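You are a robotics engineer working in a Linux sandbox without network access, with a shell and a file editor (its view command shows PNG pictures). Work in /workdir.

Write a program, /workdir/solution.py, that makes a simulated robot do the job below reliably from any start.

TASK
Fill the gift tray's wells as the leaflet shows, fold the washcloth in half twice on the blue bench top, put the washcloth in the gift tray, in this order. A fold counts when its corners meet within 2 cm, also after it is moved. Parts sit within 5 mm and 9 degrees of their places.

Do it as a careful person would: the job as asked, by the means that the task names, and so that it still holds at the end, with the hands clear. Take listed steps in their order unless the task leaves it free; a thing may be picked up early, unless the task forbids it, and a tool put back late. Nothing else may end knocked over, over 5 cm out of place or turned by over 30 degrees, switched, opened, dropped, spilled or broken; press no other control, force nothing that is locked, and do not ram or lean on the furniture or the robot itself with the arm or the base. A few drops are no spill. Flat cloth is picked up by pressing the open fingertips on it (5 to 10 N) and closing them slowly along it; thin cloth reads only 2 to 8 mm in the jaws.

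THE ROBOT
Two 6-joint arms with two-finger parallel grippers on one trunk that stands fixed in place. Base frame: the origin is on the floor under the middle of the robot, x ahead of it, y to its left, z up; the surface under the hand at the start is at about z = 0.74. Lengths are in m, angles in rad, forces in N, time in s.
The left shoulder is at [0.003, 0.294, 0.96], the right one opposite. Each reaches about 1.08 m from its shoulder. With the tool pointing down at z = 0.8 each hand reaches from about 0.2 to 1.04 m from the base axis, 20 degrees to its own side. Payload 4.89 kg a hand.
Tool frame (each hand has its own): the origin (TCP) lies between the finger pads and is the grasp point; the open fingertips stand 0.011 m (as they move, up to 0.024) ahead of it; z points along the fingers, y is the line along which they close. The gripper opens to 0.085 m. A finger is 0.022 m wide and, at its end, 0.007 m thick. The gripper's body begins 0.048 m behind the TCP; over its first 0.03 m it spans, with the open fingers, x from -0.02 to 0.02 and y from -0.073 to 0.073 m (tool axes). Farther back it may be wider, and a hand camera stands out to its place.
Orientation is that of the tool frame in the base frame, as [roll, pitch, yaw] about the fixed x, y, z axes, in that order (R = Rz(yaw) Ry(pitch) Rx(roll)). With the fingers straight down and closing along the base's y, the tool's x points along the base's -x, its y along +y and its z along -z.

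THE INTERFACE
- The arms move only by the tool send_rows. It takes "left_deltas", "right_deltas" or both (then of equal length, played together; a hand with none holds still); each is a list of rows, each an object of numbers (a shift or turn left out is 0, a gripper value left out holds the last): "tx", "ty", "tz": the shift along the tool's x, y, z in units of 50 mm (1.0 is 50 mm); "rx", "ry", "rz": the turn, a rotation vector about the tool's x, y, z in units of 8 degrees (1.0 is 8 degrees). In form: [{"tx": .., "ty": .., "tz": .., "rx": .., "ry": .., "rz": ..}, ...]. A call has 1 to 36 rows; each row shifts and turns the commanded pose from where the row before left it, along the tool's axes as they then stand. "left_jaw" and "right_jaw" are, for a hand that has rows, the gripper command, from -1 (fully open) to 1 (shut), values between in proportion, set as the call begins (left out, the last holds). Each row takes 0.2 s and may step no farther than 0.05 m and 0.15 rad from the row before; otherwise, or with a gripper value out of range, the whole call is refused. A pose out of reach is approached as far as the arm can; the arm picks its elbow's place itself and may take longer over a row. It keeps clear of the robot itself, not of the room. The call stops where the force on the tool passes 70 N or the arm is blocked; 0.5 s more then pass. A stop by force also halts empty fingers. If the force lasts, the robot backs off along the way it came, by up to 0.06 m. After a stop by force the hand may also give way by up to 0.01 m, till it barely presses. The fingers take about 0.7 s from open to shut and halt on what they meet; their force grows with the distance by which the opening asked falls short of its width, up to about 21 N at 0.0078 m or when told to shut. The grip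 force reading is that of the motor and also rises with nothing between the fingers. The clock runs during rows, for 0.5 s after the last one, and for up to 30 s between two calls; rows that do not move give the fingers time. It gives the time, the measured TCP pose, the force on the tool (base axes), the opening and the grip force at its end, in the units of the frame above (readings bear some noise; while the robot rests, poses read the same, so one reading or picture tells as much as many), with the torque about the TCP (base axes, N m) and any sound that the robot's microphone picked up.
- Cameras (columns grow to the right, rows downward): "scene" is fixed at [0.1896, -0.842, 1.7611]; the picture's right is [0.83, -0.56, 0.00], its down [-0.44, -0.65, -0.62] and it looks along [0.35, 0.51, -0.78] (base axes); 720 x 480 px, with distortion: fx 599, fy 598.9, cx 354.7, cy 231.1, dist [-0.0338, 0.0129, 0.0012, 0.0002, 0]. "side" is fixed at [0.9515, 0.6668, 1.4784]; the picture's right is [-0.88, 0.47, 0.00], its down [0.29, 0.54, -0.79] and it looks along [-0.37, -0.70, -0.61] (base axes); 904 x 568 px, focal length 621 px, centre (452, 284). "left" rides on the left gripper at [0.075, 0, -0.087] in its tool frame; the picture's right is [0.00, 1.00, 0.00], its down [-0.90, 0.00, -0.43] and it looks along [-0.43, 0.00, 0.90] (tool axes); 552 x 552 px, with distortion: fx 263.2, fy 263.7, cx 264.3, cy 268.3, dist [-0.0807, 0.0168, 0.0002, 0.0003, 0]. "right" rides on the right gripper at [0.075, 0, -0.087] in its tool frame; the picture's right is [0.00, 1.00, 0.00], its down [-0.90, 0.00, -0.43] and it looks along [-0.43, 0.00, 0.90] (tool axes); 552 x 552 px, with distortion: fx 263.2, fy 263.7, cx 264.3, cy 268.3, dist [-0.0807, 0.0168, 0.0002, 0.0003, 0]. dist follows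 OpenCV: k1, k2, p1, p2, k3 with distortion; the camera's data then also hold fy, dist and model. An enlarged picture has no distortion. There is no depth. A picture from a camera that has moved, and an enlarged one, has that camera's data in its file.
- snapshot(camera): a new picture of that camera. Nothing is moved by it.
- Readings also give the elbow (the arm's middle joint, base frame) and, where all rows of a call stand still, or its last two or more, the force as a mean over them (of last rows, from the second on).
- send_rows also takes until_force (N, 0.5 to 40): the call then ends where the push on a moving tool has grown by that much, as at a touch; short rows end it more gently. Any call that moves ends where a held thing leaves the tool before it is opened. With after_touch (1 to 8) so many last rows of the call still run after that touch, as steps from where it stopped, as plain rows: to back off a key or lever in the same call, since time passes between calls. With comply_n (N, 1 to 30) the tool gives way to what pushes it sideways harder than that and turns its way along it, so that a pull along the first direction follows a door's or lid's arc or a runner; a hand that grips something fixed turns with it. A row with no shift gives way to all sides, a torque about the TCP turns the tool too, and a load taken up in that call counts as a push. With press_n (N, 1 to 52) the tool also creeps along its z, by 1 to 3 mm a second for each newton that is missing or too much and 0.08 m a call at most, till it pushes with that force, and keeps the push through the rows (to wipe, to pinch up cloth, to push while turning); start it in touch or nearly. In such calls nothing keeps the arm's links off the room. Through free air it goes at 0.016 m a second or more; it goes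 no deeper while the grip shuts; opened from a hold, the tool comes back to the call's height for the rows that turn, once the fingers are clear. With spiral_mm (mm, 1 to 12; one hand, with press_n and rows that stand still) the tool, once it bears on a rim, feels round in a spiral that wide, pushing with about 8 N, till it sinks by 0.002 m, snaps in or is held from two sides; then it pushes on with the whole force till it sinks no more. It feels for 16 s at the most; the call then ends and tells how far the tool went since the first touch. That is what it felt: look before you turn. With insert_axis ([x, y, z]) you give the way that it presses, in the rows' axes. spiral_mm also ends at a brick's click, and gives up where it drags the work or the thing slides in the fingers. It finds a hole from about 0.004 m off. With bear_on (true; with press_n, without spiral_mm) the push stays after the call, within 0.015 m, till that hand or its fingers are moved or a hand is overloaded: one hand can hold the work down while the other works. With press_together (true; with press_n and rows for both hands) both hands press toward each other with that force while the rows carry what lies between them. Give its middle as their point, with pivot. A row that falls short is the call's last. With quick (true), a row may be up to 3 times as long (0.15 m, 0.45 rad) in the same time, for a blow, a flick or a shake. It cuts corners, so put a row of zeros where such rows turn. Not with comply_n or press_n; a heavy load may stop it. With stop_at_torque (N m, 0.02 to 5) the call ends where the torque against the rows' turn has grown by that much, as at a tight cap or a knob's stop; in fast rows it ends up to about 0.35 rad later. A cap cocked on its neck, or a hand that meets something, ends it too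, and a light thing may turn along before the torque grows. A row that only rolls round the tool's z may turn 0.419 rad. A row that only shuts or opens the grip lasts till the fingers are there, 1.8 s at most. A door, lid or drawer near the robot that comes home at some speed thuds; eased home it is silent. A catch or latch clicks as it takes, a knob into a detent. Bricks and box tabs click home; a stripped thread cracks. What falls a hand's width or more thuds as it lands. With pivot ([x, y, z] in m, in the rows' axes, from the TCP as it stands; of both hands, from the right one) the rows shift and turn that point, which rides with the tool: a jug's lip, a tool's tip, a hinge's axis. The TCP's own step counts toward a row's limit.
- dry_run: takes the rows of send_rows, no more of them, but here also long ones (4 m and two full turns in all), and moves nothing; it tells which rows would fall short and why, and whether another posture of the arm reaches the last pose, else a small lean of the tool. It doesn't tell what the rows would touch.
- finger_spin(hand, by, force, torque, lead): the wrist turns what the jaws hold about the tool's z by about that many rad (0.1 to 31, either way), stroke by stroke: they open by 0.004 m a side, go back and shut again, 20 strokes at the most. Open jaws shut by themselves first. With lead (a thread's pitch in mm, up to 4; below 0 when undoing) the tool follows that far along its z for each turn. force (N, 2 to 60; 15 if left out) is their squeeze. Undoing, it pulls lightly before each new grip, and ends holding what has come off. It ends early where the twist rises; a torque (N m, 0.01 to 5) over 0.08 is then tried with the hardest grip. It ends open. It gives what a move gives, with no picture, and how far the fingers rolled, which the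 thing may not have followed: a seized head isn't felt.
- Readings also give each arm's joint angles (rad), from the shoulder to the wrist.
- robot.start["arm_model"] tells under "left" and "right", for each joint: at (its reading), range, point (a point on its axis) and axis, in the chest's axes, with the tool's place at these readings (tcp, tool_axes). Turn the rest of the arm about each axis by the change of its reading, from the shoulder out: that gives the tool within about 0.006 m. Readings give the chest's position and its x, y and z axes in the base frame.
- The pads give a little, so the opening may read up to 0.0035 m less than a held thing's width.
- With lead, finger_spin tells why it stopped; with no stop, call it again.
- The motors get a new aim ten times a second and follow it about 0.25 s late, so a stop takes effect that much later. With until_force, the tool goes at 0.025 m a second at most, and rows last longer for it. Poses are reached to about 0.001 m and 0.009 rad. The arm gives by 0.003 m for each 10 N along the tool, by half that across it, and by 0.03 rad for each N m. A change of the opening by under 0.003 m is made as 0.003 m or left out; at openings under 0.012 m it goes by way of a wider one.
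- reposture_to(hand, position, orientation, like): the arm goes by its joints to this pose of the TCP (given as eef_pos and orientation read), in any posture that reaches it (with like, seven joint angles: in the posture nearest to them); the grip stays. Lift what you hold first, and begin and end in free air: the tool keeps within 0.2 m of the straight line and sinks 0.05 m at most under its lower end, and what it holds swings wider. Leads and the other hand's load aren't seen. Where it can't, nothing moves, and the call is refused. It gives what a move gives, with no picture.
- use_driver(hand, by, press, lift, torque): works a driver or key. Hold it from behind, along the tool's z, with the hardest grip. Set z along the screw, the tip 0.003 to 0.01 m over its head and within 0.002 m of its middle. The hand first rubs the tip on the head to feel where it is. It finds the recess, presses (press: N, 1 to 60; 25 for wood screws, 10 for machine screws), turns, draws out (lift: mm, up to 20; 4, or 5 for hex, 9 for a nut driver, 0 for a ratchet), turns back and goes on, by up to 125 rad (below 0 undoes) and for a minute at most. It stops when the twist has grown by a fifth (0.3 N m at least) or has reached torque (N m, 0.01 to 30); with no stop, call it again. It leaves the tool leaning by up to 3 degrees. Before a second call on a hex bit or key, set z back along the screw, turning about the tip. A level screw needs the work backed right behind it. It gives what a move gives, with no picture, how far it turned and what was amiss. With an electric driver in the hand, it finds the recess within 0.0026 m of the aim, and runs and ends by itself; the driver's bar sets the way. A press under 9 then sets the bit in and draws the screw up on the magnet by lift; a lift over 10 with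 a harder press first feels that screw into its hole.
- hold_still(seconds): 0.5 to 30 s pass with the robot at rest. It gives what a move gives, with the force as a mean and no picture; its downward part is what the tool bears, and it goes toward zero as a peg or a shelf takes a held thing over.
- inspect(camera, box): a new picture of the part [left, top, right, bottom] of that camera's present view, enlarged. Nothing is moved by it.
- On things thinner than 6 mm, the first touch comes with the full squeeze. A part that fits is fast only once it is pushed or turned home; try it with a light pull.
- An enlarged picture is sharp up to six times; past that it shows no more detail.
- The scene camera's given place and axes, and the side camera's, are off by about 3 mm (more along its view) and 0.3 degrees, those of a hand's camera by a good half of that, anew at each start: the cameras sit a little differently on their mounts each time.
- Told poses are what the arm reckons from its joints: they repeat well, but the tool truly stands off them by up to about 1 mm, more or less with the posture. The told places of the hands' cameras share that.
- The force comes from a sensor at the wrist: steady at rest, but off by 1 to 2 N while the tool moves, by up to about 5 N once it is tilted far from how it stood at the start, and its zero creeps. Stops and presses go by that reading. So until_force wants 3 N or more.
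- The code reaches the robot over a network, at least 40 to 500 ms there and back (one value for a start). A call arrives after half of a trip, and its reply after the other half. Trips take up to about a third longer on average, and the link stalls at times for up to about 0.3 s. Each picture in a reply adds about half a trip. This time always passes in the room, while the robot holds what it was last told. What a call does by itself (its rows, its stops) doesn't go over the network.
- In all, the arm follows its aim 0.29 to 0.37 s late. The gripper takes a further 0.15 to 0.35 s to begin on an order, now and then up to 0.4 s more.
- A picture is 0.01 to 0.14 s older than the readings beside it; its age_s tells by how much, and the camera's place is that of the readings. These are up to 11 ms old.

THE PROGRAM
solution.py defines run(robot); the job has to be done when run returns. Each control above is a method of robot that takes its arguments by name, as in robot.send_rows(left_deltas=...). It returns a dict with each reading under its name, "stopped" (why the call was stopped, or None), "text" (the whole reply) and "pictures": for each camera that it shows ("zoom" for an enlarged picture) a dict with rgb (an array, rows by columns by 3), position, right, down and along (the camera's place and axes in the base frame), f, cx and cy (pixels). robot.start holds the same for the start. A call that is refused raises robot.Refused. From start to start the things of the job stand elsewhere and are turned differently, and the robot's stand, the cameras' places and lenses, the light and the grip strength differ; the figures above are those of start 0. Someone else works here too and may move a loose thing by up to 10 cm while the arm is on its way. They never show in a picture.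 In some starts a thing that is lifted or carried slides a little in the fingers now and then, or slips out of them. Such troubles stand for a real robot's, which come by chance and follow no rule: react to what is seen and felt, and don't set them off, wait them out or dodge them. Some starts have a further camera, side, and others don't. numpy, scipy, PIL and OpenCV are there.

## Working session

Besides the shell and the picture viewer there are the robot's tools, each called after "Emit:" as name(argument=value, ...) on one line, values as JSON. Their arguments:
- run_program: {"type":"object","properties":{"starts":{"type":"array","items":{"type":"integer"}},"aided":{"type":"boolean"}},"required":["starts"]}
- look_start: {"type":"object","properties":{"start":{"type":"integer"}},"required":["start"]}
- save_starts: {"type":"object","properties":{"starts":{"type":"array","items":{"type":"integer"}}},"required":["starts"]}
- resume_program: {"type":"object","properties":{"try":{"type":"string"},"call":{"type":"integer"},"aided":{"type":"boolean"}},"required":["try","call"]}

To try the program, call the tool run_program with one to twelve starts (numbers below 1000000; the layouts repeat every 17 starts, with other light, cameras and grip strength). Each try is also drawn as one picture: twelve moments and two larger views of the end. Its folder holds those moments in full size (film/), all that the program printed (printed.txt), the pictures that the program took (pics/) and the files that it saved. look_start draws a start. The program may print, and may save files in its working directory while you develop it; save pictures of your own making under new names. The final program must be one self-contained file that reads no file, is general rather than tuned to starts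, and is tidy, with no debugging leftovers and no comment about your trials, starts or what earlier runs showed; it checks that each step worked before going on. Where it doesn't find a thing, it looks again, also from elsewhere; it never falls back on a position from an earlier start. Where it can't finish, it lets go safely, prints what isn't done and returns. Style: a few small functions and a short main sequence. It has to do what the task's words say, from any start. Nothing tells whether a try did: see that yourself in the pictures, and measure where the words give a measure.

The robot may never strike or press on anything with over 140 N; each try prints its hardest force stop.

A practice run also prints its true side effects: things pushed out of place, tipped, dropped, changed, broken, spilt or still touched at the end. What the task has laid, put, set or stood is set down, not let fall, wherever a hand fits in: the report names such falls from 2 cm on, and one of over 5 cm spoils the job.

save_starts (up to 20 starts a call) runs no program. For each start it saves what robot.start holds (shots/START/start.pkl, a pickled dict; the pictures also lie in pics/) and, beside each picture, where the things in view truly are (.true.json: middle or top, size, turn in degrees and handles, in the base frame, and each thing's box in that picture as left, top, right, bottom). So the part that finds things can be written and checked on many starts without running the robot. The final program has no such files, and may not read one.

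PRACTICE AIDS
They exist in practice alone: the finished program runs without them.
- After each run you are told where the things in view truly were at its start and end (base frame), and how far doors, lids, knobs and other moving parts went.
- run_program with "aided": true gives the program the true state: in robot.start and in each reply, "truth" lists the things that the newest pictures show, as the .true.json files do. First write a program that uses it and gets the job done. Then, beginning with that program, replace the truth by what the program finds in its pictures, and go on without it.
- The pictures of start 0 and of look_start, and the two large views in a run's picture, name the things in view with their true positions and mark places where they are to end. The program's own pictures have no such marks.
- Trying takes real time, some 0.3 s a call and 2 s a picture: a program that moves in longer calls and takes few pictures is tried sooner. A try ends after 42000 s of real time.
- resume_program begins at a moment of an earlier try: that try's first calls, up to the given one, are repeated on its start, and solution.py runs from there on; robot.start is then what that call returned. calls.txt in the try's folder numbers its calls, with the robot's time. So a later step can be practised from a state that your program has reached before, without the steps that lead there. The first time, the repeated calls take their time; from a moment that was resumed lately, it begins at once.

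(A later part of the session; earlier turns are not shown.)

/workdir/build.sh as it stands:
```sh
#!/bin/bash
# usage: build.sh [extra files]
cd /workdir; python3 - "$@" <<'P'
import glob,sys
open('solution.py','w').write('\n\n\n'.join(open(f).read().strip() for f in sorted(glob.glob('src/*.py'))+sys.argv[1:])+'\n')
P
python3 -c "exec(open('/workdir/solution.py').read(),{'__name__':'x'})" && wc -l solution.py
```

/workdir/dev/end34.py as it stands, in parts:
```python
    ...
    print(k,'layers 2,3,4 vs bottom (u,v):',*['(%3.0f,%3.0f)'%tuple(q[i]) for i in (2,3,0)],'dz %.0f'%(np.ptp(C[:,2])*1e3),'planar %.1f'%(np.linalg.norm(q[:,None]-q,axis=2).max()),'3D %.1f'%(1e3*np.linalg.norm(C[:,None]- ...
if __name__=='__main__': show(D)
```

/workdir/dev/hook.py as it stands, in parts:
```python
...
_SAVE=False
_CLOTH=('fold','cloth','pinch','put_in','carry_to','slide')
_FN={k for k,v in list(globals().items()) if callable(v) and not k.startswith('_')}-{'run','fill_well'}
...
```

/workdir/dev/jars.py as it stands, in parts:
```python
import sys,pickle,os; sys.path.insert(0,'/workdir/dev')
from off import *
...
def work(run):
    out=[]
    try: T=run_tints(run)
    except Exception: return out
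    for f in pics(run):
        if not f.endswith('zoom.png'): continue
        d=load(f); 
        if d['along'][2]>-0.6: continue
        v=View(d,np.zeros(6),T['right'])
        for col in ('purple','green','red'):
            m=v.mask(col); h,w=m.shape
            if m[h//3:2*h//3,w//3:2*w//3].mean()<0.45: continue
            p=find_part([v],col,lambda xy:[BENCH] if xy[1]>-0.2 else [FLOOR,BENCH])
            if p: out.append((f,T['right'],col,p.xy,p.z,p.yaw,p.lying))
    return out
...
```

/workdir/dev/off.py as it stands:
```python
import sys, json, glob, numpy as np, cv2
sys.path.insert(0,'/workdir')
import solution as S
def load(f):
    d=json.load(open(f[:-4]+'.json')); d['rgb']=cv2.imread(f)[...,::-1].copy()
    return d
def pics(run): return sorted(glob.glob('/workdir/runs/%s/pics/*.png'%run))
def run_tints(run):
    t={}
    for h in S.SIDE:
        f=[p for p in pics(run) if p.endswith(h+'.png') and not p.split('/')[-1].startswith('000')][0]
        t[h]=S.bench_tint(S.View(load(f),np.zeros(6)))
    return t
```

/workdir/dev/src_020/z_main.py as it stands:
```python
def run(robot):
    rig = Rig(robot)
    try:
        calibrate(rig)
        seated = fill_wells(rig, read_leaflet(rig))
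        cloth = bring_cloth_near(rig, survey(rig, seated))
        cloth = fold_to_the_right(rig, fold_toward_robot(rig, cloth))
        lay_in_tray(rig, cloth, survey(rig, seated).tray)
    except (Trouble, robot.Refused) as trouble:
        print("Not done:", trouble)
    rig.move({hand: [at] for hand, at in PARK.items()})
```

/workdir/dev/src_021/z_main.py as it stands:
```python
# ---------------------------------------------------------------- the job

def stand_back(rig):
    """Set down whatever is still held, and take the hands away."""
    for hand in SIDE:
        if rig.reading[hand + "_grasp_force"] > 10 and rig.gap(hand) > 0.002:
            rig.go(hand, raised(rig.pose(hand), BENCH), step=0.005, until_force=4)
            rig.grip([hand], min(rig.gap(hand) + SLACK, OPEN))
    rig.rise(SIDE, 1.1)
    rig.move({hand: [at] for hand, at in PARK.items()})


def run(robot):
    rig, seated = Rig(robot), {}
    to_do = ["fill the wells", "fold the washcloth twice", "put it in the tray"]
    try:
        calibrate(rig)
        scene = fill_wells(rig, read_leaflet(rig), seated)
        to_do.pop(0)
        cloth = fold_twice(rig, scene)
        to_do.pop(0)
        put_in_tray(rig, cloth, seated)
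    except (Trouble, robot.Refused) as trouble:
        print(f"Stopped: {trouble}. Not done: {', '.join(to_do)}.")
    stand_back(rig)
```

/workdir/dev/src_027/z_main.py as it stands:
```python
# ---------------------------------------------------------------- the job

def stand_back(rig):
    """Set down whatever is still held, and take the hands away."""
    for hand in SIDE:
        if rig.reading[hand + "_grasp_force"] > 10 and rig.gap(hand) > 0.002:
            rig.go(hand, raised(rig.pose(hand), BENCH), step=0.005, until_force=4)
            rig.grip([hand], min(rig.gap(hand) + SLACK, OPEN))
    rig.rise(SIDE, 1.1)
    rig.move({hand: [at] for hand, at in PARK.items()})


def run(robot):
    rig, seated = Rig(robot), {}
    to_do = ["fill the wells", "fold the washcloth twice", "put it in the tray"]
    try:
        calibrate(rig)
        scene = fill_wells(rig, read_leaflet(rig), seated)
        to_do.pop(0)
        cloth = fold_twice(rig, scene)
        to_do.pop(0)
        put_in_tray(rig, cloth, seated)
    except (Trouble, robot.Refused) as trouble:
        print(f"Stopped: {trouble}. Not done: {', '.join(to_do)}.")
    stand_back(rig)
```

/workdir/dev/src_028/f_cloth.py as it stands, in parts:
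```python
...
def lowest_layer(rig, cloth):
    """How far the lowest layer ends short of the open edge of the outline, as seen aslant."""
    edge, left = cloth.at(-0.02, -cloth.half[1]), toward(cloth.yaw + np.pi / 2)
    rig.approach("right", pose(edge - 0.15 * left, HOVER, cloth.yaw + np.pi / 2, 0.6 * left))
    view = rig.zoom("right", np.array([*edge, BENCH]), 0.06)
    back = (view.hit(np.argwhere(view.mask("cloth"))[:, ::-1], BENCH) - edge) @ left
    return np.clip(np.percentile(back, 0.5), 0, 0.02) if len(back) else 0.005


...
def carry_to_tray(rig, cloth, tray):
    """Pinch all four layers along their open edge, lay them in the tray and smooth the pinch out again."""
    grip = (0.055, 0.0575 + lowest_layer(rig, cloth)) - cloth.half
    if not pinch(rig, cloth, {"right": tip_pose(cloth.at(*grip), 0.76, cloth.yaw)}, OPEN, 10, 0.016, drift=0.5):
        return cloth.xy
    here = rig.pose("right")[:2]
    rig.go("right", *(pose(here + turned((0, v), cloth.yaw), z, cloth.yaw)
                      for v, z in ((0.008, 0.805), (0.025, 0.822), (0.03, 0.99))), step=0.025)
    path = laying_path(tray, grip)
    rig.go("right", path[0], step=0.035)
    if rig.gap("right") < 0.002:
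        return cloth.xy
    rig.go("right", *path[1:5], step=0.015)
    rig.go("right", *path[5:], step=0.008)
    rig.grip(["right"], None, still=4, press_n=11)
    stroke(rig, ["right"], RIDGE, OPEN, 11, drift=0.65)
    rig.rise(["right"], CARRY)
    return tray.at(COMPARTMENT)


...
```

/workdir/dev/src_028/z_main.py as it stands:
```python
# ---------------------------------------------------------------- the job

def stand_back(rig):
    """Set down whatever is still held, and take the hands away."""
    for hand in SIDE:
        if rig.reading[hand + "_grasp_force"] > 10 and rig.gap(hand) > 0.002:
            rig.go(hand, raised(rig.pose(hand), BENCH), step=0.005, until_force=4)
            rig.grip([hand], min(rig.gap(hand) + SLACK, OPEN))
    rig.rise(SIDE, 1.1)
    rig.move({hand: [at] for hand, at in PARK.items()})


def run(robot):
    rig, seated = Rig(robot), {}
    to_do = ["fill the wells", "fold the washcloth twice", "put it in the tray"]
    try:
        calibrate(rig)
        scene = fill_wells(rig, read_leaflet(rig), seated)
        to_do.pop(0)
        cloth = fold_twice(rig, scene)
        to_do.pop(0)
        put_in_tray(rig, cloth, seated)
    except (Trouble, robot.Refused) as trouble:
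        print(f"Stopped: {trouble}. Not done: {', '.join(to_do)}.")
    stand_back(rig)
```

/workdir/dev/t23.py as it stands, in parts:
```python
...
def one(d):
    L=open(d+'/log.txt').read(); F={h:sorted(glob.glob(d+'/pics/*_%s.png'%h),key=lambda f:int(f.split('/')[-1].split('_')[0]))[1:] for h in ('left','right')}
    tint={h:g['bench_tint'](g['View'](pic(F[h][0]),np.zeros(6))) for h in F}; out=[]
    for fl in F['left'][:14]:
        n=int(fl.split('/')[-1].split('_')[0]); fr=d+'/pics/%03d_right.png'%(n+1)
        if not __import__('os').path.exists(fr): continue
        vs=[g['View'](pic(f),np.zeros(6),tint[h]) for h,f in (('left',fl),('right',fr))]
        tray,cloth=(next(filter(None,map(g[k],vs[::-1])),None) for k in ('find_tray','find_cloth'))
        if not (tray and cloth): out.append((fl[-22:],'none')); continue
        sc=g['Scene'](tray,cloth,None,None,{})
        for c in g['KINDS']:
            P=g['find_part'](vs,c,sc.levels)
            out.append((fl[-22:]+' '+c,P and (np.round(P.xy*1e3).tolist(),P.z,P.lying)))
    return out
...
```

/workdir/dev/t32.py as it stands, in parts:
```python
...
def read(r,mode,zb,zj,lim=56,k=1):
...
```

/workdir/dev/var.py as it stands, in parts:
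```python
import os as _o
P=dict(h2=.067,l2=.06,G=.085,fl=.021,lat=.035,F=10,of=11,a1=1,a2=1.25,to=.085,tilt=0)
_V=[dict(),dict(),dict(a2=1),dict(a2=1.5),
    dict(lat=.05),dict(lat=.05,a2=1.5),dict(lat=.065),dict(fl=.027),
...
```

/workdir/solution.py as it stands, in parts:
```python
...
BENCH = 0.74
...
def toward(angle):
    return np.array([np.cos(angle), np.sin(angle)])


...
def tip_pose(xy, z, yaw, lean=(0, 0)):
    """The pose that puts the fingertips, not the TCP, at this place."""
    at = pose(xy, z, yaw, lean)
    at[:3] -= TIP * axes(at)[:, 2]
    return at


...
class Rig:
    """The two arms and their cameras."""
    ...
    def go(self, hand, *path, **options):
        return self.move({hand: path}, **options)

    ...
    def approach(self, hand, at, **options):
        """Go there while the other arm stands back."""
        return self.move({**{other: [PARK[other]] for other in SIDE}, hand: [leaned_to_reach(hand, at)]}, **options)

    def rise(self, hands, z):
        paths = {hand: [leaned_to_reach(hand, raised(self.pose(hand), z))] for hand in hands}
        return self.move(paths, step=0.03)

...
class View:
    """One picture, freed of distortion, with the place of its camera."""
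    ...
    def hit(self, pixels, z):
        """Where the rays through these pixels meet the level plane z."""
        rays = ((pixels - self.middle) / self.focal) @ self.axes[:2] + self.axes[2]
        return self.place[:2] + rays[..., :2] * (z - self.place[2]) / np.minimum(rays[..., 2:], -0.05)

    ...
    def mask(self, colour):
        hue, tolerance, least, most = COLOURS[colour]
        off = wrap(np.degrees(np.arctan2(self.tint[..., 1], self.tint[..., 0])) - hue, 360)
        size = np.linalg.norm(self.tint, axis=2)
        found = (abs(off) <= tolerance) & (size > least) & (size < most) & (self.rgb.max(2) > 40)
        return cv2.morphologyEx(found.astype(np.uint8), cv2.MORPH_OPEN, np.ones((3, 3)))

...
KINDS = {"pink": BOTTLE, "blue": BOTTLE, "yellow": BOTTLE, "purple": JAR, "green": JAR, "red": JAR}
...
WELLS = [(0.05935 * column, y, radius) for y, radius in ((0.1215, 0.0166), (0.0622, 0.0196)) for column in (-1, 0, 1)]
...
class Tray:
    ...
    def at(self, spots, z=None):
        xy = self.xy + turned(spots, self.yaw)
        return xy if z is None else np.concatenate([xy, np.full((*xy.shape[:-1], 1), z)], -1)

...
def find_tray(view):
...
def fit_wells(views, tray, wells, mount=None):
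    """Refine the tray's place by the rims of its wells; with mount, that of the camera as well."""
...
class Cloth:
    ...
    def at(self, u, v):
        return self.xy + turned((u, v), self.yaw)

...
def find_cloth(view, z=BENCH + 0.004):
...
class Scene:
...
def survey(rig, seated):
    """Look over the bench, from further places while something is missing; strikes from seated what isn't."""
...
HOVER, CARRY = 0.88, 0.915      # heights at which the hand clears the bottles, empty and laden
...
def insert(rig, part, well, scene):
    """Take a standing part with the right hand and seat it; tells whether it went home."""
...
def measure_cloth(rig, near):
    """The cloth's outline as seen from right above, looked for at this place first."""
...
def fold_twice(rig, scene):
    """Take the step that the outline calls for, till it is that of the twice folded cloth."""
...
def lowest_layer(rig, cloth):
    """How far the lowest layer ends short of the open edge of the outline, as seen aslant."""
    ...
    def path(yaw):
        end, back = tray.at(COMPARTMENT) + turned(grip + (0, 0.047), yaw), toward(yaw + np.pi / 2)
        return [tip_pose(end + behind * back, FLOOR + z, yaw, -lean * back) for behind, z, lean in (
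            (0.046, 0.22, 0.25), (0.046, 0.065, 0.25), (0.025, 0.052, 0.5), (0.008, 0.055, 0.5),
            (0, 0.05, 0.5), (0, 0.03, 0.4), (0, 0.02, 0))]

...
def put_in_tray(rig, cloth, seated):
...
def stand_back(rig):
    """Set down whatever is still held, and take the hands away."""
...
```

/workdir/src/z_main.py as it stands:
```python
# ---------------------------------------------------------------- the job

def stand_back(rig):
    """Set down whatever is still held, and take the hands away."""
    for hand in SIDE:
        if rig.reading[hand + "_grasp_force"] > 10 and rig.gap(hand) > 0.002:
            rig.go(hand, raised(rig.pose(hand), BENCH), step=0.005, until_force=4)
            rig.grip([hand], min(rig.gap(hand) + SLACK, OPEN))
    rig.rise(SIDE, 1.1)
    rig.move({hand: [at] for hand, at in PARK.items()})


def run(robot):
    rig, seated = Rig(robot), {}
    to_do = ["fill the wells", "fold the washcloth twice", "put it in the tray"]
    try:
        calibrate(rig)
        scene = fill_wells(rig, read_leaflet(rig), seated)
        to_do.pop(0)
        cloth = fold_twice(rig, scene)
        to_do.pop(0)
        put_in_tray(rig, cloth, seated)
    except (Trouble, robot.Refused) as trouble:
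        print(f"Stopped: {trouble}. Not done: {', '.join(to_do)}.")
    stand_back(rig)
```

View /tmp/m.png

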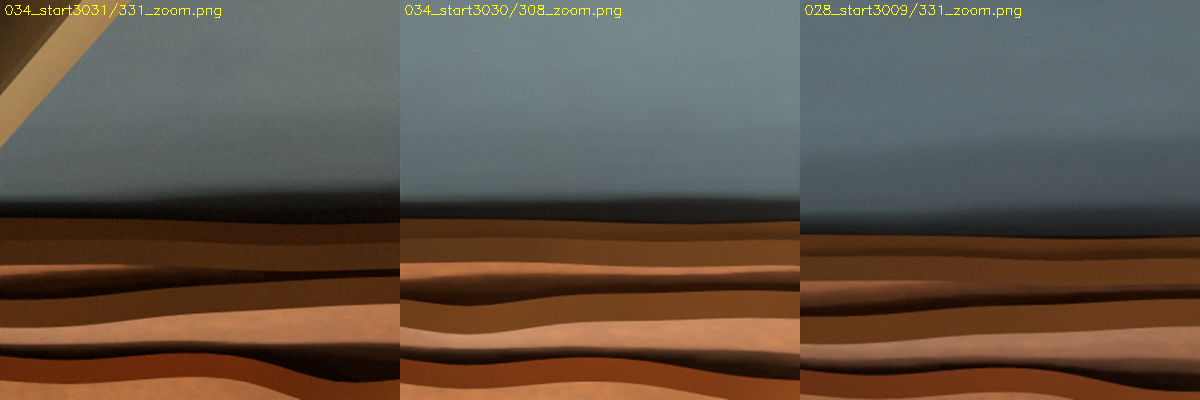

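```bash
cd /workdir && grep -h "> lowest_layer" runs/02[679]_*/log.txt; cp -r src dev/src_034; cp solution.py dev/solution_034.py; cat > dev/resJ.py <<'EOF'
def square_up(rig, cloth, overhang):
    def beside(v, z):
        return tip_pose(cloth.at(-0.01, v - 0.011 - cloth.half[1]), BENCH + z, cloth.yaw - np.pi / 2)
    rig.approach("right", beside(-0.008, 0.13), gap=0.06)
    if not rig.go("right", beside(-0.008, 0.05), beside(-0.008, 0.003), step=0.02, until_force=6):
        rig.go("right", beside(overhang - 0.002, 0.003), step=0.002)
        rig.go("right", beside(-0.008, 0.003), step=0.01)
    rig.rise(["right"], CARRY)
_FNX=1
def run(robot):
    rig=Rig(robot)
    seated=dict(zip(KINDS,WELLS)); scene=survey(rig,seated)
    tray, views = scene.tray, []
    rig.mount['right']=np.array(_MOUNT)/1e3
    cloth=measure_cloth(rig,scene.cloth.xy)
    o=lowest_layer(rig,cloth)
    square_up(rig,cloth,o)
    try: put_in_tray(rig, fold_twice(rig, scene), seated)
    except Trouble as t: print('Stopped',t)
    stand_back(rig)
EOF
cat > /tmp/e.py <<'EOF'
import sys,os; sys.path.insert(0,'/workdir/dev')
from off import *
from solution import *
def mount(run):
    T=run_tints(run); R=[p for p in pics(run) if p.endswith('right.png')][1:5]
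    V=[View(load(p),np.zeros(6),T['right']) for p in R]
    t,m,mis=fit_wells(V[1:],find_tray(V[0]),WELLS,np.zeros(6)); return m,T
if __name__=='__main__':
  for run in sorted(r for r in os.listdir('runs') if r[:3] in('028','034') and r!='028_start3012'):
    m,T=mount(run); P=pics(run); z=[p for p in P if p.endswith('zoom.png')][-1]; i=P.index(z)
    for f in [p for p in P[:i] if p.endswith('right.png')][-3:-1]:
        v=View(load(f),m,T['right']); c=find_cloth(v)
        if c and 1.1<v.place[2]<1.2: last=c
    v=View(load(z),m,T['right']); c=last
    edge, left = c.at(-0.02, -c.half[1]), toward(c.yaw + np.pi / 2)
    back = (v.hit(np.argwhere(v.mask("cloth"))[:, ::-1], BENCH) - edge) @ left
    print(run,np.round(m*1e3,1).tolist(),np.round(c.half*2e3),'lowest %.1f'%(1e3*np.percentile(back[back>-.01],.5)))
EOF
python /tmp/e.py
```

```text
> lowest_layer 5.4 true [4.4, 1.2, -0.7, 14.8]
> lowest_layer 5.9 true [4.7, -0.7, 0.1, 14.6]
> lowest_layer 5.6 true [2.8, -2.3, -0.1, 11.9]
> lowest_layer 4.8 true [4.1, -1.9, -0.9, 9.1]
> lowest_layer 4.5 true [2.2, -2.9, -0.8, 11.1]
> lowest_layer 5.2 true [2.6, -2.6, -1.4, 13.5]
> lowest_layer 5.2 true [2.7, -2.4, 0.7, 12.6]
> lowest_layer 5.7 true [5.0, -3.1, -0.9, 9.9]
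> lowest_layer 6.3 true [4.4, -2.0, -0.3, 12.3]
> lowest_layer 6.1 true [3.0, -3.5, -1.5, 7.7]
> lowest_layer 7.4 true [5.2, -1.6, -0.9, 7.9]
> lowest_layer 4.2 true [1.2, -2.0, -0.6, 15.3]
> lowest_layer 16.5 true [16.2, 13.3, -2.1, 13.9]
> lowest_layer 6.7 true [5.0, -1.1, -1.0, 15.0]
> lowest_layer 3.4 true [0.5, -3.5, -1.6, 9.5]
028_start3009 [0.6, 0.5, -2.0, 1.8, 2.6, 0.0] [136. 139.] lowest 6.3
028_start3010 [1.4, -1.2, -1.6, 3.0, -1.9, -0.2] [135. 139.] lowest 6.3
028_start3011 [2.1, -0.5, 3.0, 1.8, 0.8, 0.0] [136. 138.] lowest 5.4
028_start3013 [-1.1, -0.9, 0.3, 1.7, -1.9, 1.3] [135. 138.] lowest 6.4
028_start3014 [1.3, -1.9, -2.0, 2.9, -0.4, 1.6] [136. 138.] lowest 6.2
028_start3015 [1.7, -1.3, -4.2, 1.9, 2.4, 1.4] [137. 138.] lowest 4.6
028_start3016 [0.1, -2.3, -1.8, 7.3, 0.3, -3.5] [136. 138.] lowest 6.8
028_start3017 [0.7, -0.9, -0.2, -0.7, 1.7, 1.3] [136. 142.] lowest 11.9
028_start3018 [1.1, -1.8, 1.6, 3.5, 0.1, 0.2] [136. 139.] lowest 6.2
028_start3019 [1.7, -1.4, -1.5, 4.7, 0.1, 0.3] [135. 138.] lowest 7.6
028_start3020 [1.1, -1.9, -0.8, 2.2, 0.0, 0.8] [136. 139.] lowest 5.7
034_start3021 [0.1, -0.8, -1.8, 5.7, -3.2, -1.3] [136. 139.] lowest 6.6
034_start3022 [-1.8, -2.2, -0.4, 4.9, -1.6, -0.8] [136. 139.] lowest 6.5
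034_start3023 [0.5, 0.3, 2.0, -1.1, -1.2, -0.2] [137. 139.] lowest 5.5
034_start3024 [-0.7, -0.3, -1.5, 2.9, -0.5, -0.3] [136. 139.] lowest 6.8
034_start3025 [1.0, -1.3, 2.5, 1.3, -1.4, -0.3] [136. 139.] lowest 5.2
034_start3026 [1.6, -1.5, -0.6, -0.2, 0.5, -0.6] [137. 139.] lowest 4.3
034_start3027 [0.0, -1.2, -0.5, 0.4, -7.0, -0.2] [135. 138.] lowest 4.7
034_start3028 [-0.5, -0.5, -1.1, 3.0, 1.4, 0.6] [136. 141.] lowest 14.8
034_start3029 [0.0, 0.5, -1.7, 3.0, 1.4, 0.4] [136. 138.] lowest 4.7
034_start3030 [0.1, 0.8, -2.1, 5.8, 0.6, 0.2] [137. 140.] lowest 4.8
034_start3031 [0.0, -2.8, 0.6, 4.9, -2.0, -0.6] [135. 139.] lowest 6.7
034_start3032 [-0.2, -0.7, 2.7, 1.5, 1.6, 0.4] [137. 139.] lowest 5.7
```

```bash
cd /workdir && python - <<'EOF'
s=open('dev/resJ.py').read()
s=s.replace("_FNX=1\n","import os as _o\n_MOUNT={'3028':[-0.5,-0.5,-1.1,3.0,1.4,0.6],'3017':[0.7,-0.9,-0.2,-0.7,1.7,1.3],'2019':[-1.5,0.6,-0.8,1.9,-2.4,-5.1]}[_o.getcwd()[-4:]]\n").replace("overhang - 0.002","overhang - 0.003")
open('dev/resJ.py','w').write(s)
EOF
sed -i "s/_CLOTH=('fold',/_CLOTH=('square','fold',/" dev/hook.py; ./build.sh dev/resJ.py dev/hook.py
```

```text
Traceback (most recent call last):
  File "<string>", line 1, in <module>
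    exec(open('/workdir/solution.py').read(),{'__name__':'x'})
    ~~~~^^^^^^^^^^^^^^^^^^^^^^^^^^^^^^^^^^^^^^^^^^^^^^^^^^^^^^
  File "<string>", line 1089, in <module>
KeyError: 'kdir'
```

Emit:
resume_program(try="034_start3028", call=266, aided=true)

```text
start 3028: the program ran to its end; ended at 630 s after 46 calls; force stops 0; side effects: none; picture: runs/035_start3028/film.png
truly, at the start (base frame, m): gift tray middle [0.779, -0.476, 0.756], turned 66.0 degrees; shampoo miniature middle [0.955, 0.213, 0.784], turned 68.0 degrees; cologne miniature middle [0.854, 0.271, 0.784], turned -150.0 degrees; lotion miniature middle [0.699, 0.348, 0.784], turned -135.0 degrees; bath salt jar middle [0.549, 0.31, 0.766], turned 131.0 degrees; face cream jar middle [0.774, 0.167, 0.766], turned 0.0 degrees; body scrub jar middle [0.627, 0.412, 0.766], turned -1.0 degrees; washcloth middle [0.773, -0.045, 0.743], its own corners [[0.606, 0.055, 0.743], [0.673, -0.212, 0.743], [0.943, -0.145, 0.743], [0.876, 0.124, 0.744]], 100% lying open; blue bench top top [0.83, -0.05, 0.74], turned 90.0 degrees; gift tray top [0.836, -0.501, 0.745], turned 66.0 degrees
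truly, at the end (base frame, m): gift tray middle [0.779, -0.476, 0.756], turned 66.0 degrees; shampoo miniature middle [0.643, -0.481, 0.789], turned 65.0 degrees; cologne miniature middle [0.668, -0.426, 0.789], turned 66.0 degrees; lotion miniature middle [0.692, -0.373, 0.789], turned 66.0 degrees; bath salt jar middle [0.697, -0.505, 0.771], turned 67.0 degrees; face cream jar middle [0.723, -0.45, 0.771], turned 66.0 degrees; body scrub jar middle [0.746, -0.394, 0.771], turned 66.0 degrees; washcloth middle [0.837, -0.49, 0.757], its own corners [[0.755, -0.518, 0.77], [0.752, -0.515, 0.748], [0.749, -0.518, 0.755], [0.747, -0.531, 0.756]], 26% lying open; blue bench top top [0.83, -0.05, 0.74], turned 90.0 degrees; gift tray top [0.836, -0.501, 0.745], turned 66.0 degrees
```

```bash
cd /workdir; r=$(ls -d runs/035*); grep -A1 "square_up" $r/log.txt | grep -v "^--" | cut -c1-170; grep "> lowest\|> find_cloth\|> pinch\|Stopped" $r/log.txt | cut -c1-200
```

```text
  8 558 square_up 28 l [0.52, 0.5601, 1.15] g60.0 F[0, 0, 0] r [0.6762, -0.2002, 0.8932] g60.5 F[-1, -1, 0] 
     cloth [[624, -173, 764], [614, -169, 743], [614, -172, 750], [620, -188, 754]] M680,-108 0.771 S 20
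  9 564 square_up 8 r [0.6757, -0.2004, 0.7666] g60.5 F[-1, -1, 0] 
     cloth [[624, -173, 764], [614, -169, 743], [614, -172, 750], [620, -188, 754]] M680,-108 0.771 S 20
  10 566 square_up 10 r [0.6752, -0.1801, 0.7646] g60.5 F[0, -1, 0] 
     cloth [[621, -163, 772], [615, -166, 743], [615, -165, 756], [622, -175, 752]] M680,-104 0.773 S 12
  11 568 square_up 3 r [0.6755, -0.2002, 0.7667] g60.5 F[-1, 0, -1] 
     cloth [[621, -166, 764], [614, -167, 743], [614, -168, 750], [619, -180, 750]] M680,-104 0.769 S 14
  12 570 square_up 5 r [0.6757, -0.1992, 0.915] g60.5 F[-1, -1, -1] 
     cloth [[621, -166, 764], [614, -167, 743], [614, -168, 750], [619, -180, 750]] M680,-104 0.769 S 14
> find_cloth [683.2, -110.6] yaw 1.6 size [136.1, 140.7] true [[-60.9, -60.7], [-70.8, -56.4], [-70.9, -59.4], [-65.4, -75.6]]
> lowest_layer 14.6 true [13.9, 10.9, -5.2, 9.7]
> find_cloth [683.7, -104.6] yaw 1.9 size [136.9, 137.8] true [[-64.7, -59.3], [-71.7, -60.1], [-71.8, -61.1], [-67.2, -73.2]]
> lowest_layer 10.3 true [8.8, 7.8, -4.3, 9.6]
> pinch True [18.9]
> find_cloth [841.7, -491.3] yaw -24.3 size [143.2, 145.7] true [[-68.1, -60.0], [-72.0, -58.5], [-73.5, -62.5], [-70.0, -75.2]]
```

```bash
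cd /workdir && python - <<'EOF'
def sub(f,a,b,n=1):
    s=open(f).read(); assert s.count(a)==n,(f,a,s.count(a))
    open(f,'w').write(s.replace(a,b))
f='src/f_cloth.py'
sub(f,'''    return np.clip(np.percentile(back, 0.5), 0, 0.02) if len(back) else 0.005
''','''    back = back[back > -0.005]
    return np.clip(np.percentile(back, 0.5), 0, 0.02) if len(back) else 0.005


def square_up(rig, cloth):
    """Push back layers that overhang the lowest one; gives the outline anew, and the overhang that is left."""
    def beside(inward, z):
        return tip_pose(cloth.at(-0.022, inward - 0.012 - cloth.half[1]), BENCH + z, cloth.yaw - np.pi / 2)

    overhang = lowest_layer(rig, cloth)
    for _ in range(2):
        if overhang < 0.009:
            break
        rig.approach("right", beside(-0.007, 0.13), gap=0.07)
        if not rig.go("right", beside(-0.007, 0.05), beside(-0.007, 0.003), step=0.02, until_force=6):
            rig.go("right", beside(overhang, 0.003), beside(-0.007, 0.003), step=0.002)
        rig.rise(["right"], CARRY)
        cloth = measure_cloth(rig, cloth.xy)
        overhang = lowest_layer(rig, cloth)
    return cloth, overhang
''')
sub(f,'''    grip = (0.055, 0.0575 + lowest_layer(rig, cloth)) - cloth.half
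''','''    cloth, overhang = square_up(rig, cloth)
    grip = (0.055, 0.0575 + overhang) - cloth.half
''')
EOF
cat > dev/resJ.py <<'EOF'
import os as _o
_MOUNT={'3028':[-0.5,-0.5,-1.1,3.0,1.4,0.6],'3017':[0.7,-0.9,-0.2,-0.7,1.7,1.3],'2019':[-1.5,0.6,-0.8,1.9,-2.4,-5.1]}.get(_o.getcwd()[-4:])
def run(robot):
    rig=Rig(robot)
    seated=dict(zip(KINDS,WELLS)); scene=survey(rig,seated)
    rig.mount['right']=np.array(_MOUNT)/1e3
    try: put_in_tray(rig, fold_twice(rig, scene), seated)
    except Trouble as t: print('Stopped',t)
    stand_back(rig)
EOF
./build.sh dev/resJ.py dev/hook.py
```

```text
1175 solution.py
```

Emit:
resume_program(try="034_start3028", call=266, aided=true)

```text
start 3028: the program ran to its end; ended at 635 s after 45 calls; force stops 0; side effects: none; picture: runs/036_start3028/film.png
truly, at the start (base frame, m): gift tray middle [0.779, -0.476, 0.756], turned 66.0 degrees; shampoo miniature middle [0.955, 0.213, 0.784], turned 68.0 degrees; cologne miniature middle [0.854, 0.271, 0.784], turned -150.0 degrees; lotion miniature middle [0.699, 0.348, 0.784], turned -135.0 degrees; bath salt jar middle [0.549, 0.31, 0.766], turned 131.0 degrees; face cream jar middle [0.774, 0.167, 0.766], turned 0.0 degrees; body scrub jar middle [0.627, 0.412, 0.766], turned -1.0 degrees; washcloth middle [0.773, -0.045, 0.743], its own corners [[0.606, 0.055, 0.743], [0.673, -0.212, 0.743], [0.943, -0.145, 0.743], [0.876, 0.124, 0.744]], 100% lying open; blue bench top top [0.83, -0.05, 0.74], turned 90.0 degrees; gift tray top [0.836, -0.501, 0.745], turned 66.0 degrees
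truly, at the end (base frame, m): gift tray middle [0.779, -0.476, 0.756], turned 66.0 degrees; shampoo miniature middle [0.643, -0.481, 0.789], turned 65.0 degrees; cologne miniature middle [0.668, -0.426, 0.789], turned 66.0 degrees; lotion miniature middle [0.692, -0.373, 0.789], turned 66.0 degrees; bath salt jar middle [0.697, -0.505, 0.771], turned 67.0 degrees; face cream jar middle [0.723, -0.45, 0.771], turned 66.0 degrees; body scrub jar middle [0.746, -0.394, 0.771], turned 66.0 degrees; washcloth middle [0.836, -0.488, 0.758], its own corners [[0.755, -0.521, 0.769], [0.751, -0.516, 0.748], [0.751, -0.513, 0.754], [0.751, -0.53, 0.753]], 26% lying open; blue bench top top [0.83, -0.05, 0.74], turned 90.0 degrees; gift tray top [0.836, -0.501, 0.745], turned 66.0 degrees
```

Emit:
resume_program(try="028_start3017", call=310, aided=true)

```text
start 3017: the program ran to its end; ended at 748 s after 45 calls; force stops 0; side effects: none; picture: runs/037_start3017/film.png
truly, at the start (base frame, m): gift tray middle [0.706, -0.44, 0.756], turned -43.0 degrees; shampoo miniature middle [0.738, 0.401, 0.784], turned 89.0 degrees; cologne miniature middle [0.535, 0.064, 0.784], turned 117.0 degrees; lotion miniature middle [0.666, 0.13, 0.784], turned -119.0 degrees; bath salt jar middle [0.575, 0.144, 0.766], turned -24.0 degrees; face cream jar middle [0.71, 0.213, 0.766], turned 80.0 degrees; body scrub jar middle [0.568, 0.243, 0.766], turned -158.0 degrees; washcloth middle [0.711, -0.096, 0.743], its own corners [[0.534, -0.012, 0.743], [0.626, -0.271, 0.743], [0.888, -0.181, 0.743], [0.797, 0.082, 0.744]], 100% lying open; blue bench top top [0.83, -0.1, 0.74], turned 90.0 degrees; gift tray top [0.664, -0.485, 0.745], turned -43.0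 degrees
truly, at the end (base frame, m): gift tray middle [0.706, -0.439, 0.756], turned -43.0 degrees; shampoo miniature middle [0.746, -0.31, 0.789], turned -44.0 degrees; cologne miniature middle [0.79, -0.349, 0.789], turned -43.0 degrees; lotion miniature middle [0.833, -0.39, 0.789], turned -44.0 degrees; bath salt jar middle [0.705, -0.352, 0.771], turned -42.0 degrees; face cream jar middle [0.749, -0.394, 0.771], turned -40.0 degrees; body scrub jar middle [0.792, -0.434, 0.771], turned -43.0 degrees; washcloth middle [0.662, -0.495, 0.761], its own corners [[0.658, -0.575, 0.77], [0.657, -0.585, 0.748], [0.658, -0.582, 0.754], [0.668, -0.585, 0.76]], 24% lying open; blue bench top top [0.83, -0.1, 0.74], turned 90.0 degrees; gift tray top [0.664, -0.485, 0.745], turned -43.0 degrees
```

Emit:
resume_program(try="025_start2019", call=312, aided=true)

```text
start 2019: the program ran to its end; ended at 790 s after 53 calls; force stops 0; side effects: none; picture: runs/038_start2019/film.png
truly, at the start (base frame, m): gift tray middle [0.752, -0.518, 0.756], turned -168.0 degrees; shampoo miniature middle [0.747, 0.211, 0.784], turned -40.0 degrees; cologne miniature middle [0.855, 0.144, 0.784], turned 28.0 degrees; lotion miniature middle [0.675, 0.137, 0.784], turned 100.0 degrees; bath salt jar middle [0.574, 0.087, 0.766], turned -29.0 degrees; face cream jar middle [0.629, 0.209, 0.766], turned 112.0 degrees; body scrub jar middle [0.543, 0.257, 0.766], turned -51.0 degrees; washcloth middle [0.66, -0.12, 0.743], its own corners [[0.496, -0.015, 0.743], [0.554, -0.284, 0.743], [0.826, -0.227, 0.743], [0.769, 0.045, 0.744]], 100% lying open; blue bench top top [0.78, -0.15, 0.74], turned 90.0 degrees; gift tray top [0.739, -0.457, 0.745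], turned -168.0 degrees
truly, at the end (base frame, m): gift tray middle [0.753, -0.518, 0.756], turned -168.0 degrees; shampoo miniature middle [0.838, -0.625, 0.789], turned -167.0 degrees; cologne miniature middle [0.779, -0.637, 0.789], turned -170.0 degrees; lotion miniature middle [0.72, -0.65, 0.789], turned -168.0 degrees; bath salt jar middle [0.824, -0.567, 0.771], turned -167.0 degrees; face cream jar middle [0.765, -0.58, 0.771], turned -166.0 degrees; body scrub jar middle [0.708, -0.592, 0.771], turned -167.0 degrees; washcloth middle [0.749, -0.452, 0.757], its own corners [[0.676, -0.404, 0.768], [0.682, -0.403, 0.748], [0.675, -0.403, 0.754], [0.662, -0.405, 0.753]], 26% lying open; blue bench top top [0.78, -0.15, 0.74], turned 90.0 degrees; gift tray top [0.739, -0.457, 0.745], turned -168.0 degrees
```

```bash
cd /workdir; for r in runs/03[678]*; do echo $r; grep "> lowest\|> find_cloth\|> pinch\|Stopped\|STOP" $r/log.txt | cut -c1-200; grep "^     cloth" $r/log.txt | tail -1; done
```

```text
runs/036_start3028
> find_cloth [683.6, -110.6] yaw 1.7 size [135.8, 140.6] true [[-61.4, -60.6], [-71.3, -56.3], [-71.4, -59.3], [-65.8, -75.5]]
> lowest_layer 15.1 true [14.0, 11.0, -5.2, 9.7]
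> find_cloth [683.8, -103.1] yaw 1.7 size [136.6, 137.2] true [[-64.7, -60.0], [-71.7, -60.8], [-72.8, -61.8], [-67.1, -72.9]]
> lowest_layer 8.5 true [7.8, 6.9, -4.3, 8.6]
> pinch True [17.3]
> find_cloth [842.4, -487.4] yaw -22.3 size [142.8, 139.4] true [[-68.0, -64.3], [-73.6, -61.1], [-74.8, -58.4], [-68.3, -74.1]]
     cloth [[755, -521, 769], [751, -516, 748], [751, -513, 754], [751, -530, 753]] M836,-488 0.776 S 17
runs/037_start3017
> find_cloth [650.6, -149.5] yaw 0.2 size [135.8, 141.7] true [[-67.8, -56.3], [-70.9, -61.3], [-69.9, -63.3], [-67.9, -71.3]]
> lowest_layer 11.8 true [9.6, 7.6, -0.4, 14.6]
> find_cloth [651.2, -144.0] yaw -0.5 size [136.8, 138.4] true [[-68.7, -56.6], [-70.6, -63.6], [-69.6, -66.6], [-67.6, -69.6]]
> lowest_layer 7.4 true [5.6, 2.6, -0.4, 12.6]
> pinch True [21.1]
> find_cloth [668.6, -496.4] yaw -41.5 size [129.3, 144.9] true [[44.1, -65.9], [50.0, -74.0], [48.8, -71.1], [58.2, -66.7]]
     cloth [[658, -575, 770], [657, -585, 748], [658, -582, 754], [668, -585, 760]] M662,-495 0.782 S 14
runs/038_start2019
> find_cloth [617.0, -204.2] yaw 15.4 size [134.6, 141.4] true [[-65.3, -56.6], [-69.9, -54.3], [-70.7, -57.2], [-67.6, -72.5]]
> lowest_layer 16.9 true [16.4, 13.5, -1.8, 14.1]
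> find_cloth [615.0, -196.6] yaw 15.4 size [135.2, 138.1] true [[-66.7, -57.8], [-70.8, -57.7], [-71.0, -58.6], [-68.2, -70.8]]
> lowest_layer 11.4 true [11.4, 10.4, -1.8, 11.3]
> find_cloth [614.4, -192.7] yaw 14.6 size [135.4, 137.9] true [[-67.0, -57.2], [-71.4, -58.1], [-70.7, -59.3], [-68.6, -71.2]]
> lowest_layer 10.7 true [10.8, 9.6, -2.3, 11.8]
> pinch True [18.4]
> find_cloth [752.8, -453.8] yaw 12.1 size [155.3, 140.0] true [[-64.6, 64.9], [-58.5, 64.6], [-65.4, 66.1], [-78.5, 66.8]]
     cloth [[676, -404, 768], [682, -403, 748], [675, -403, 754], [662, -405, 753]] M749,-452 0.774 S 20
```

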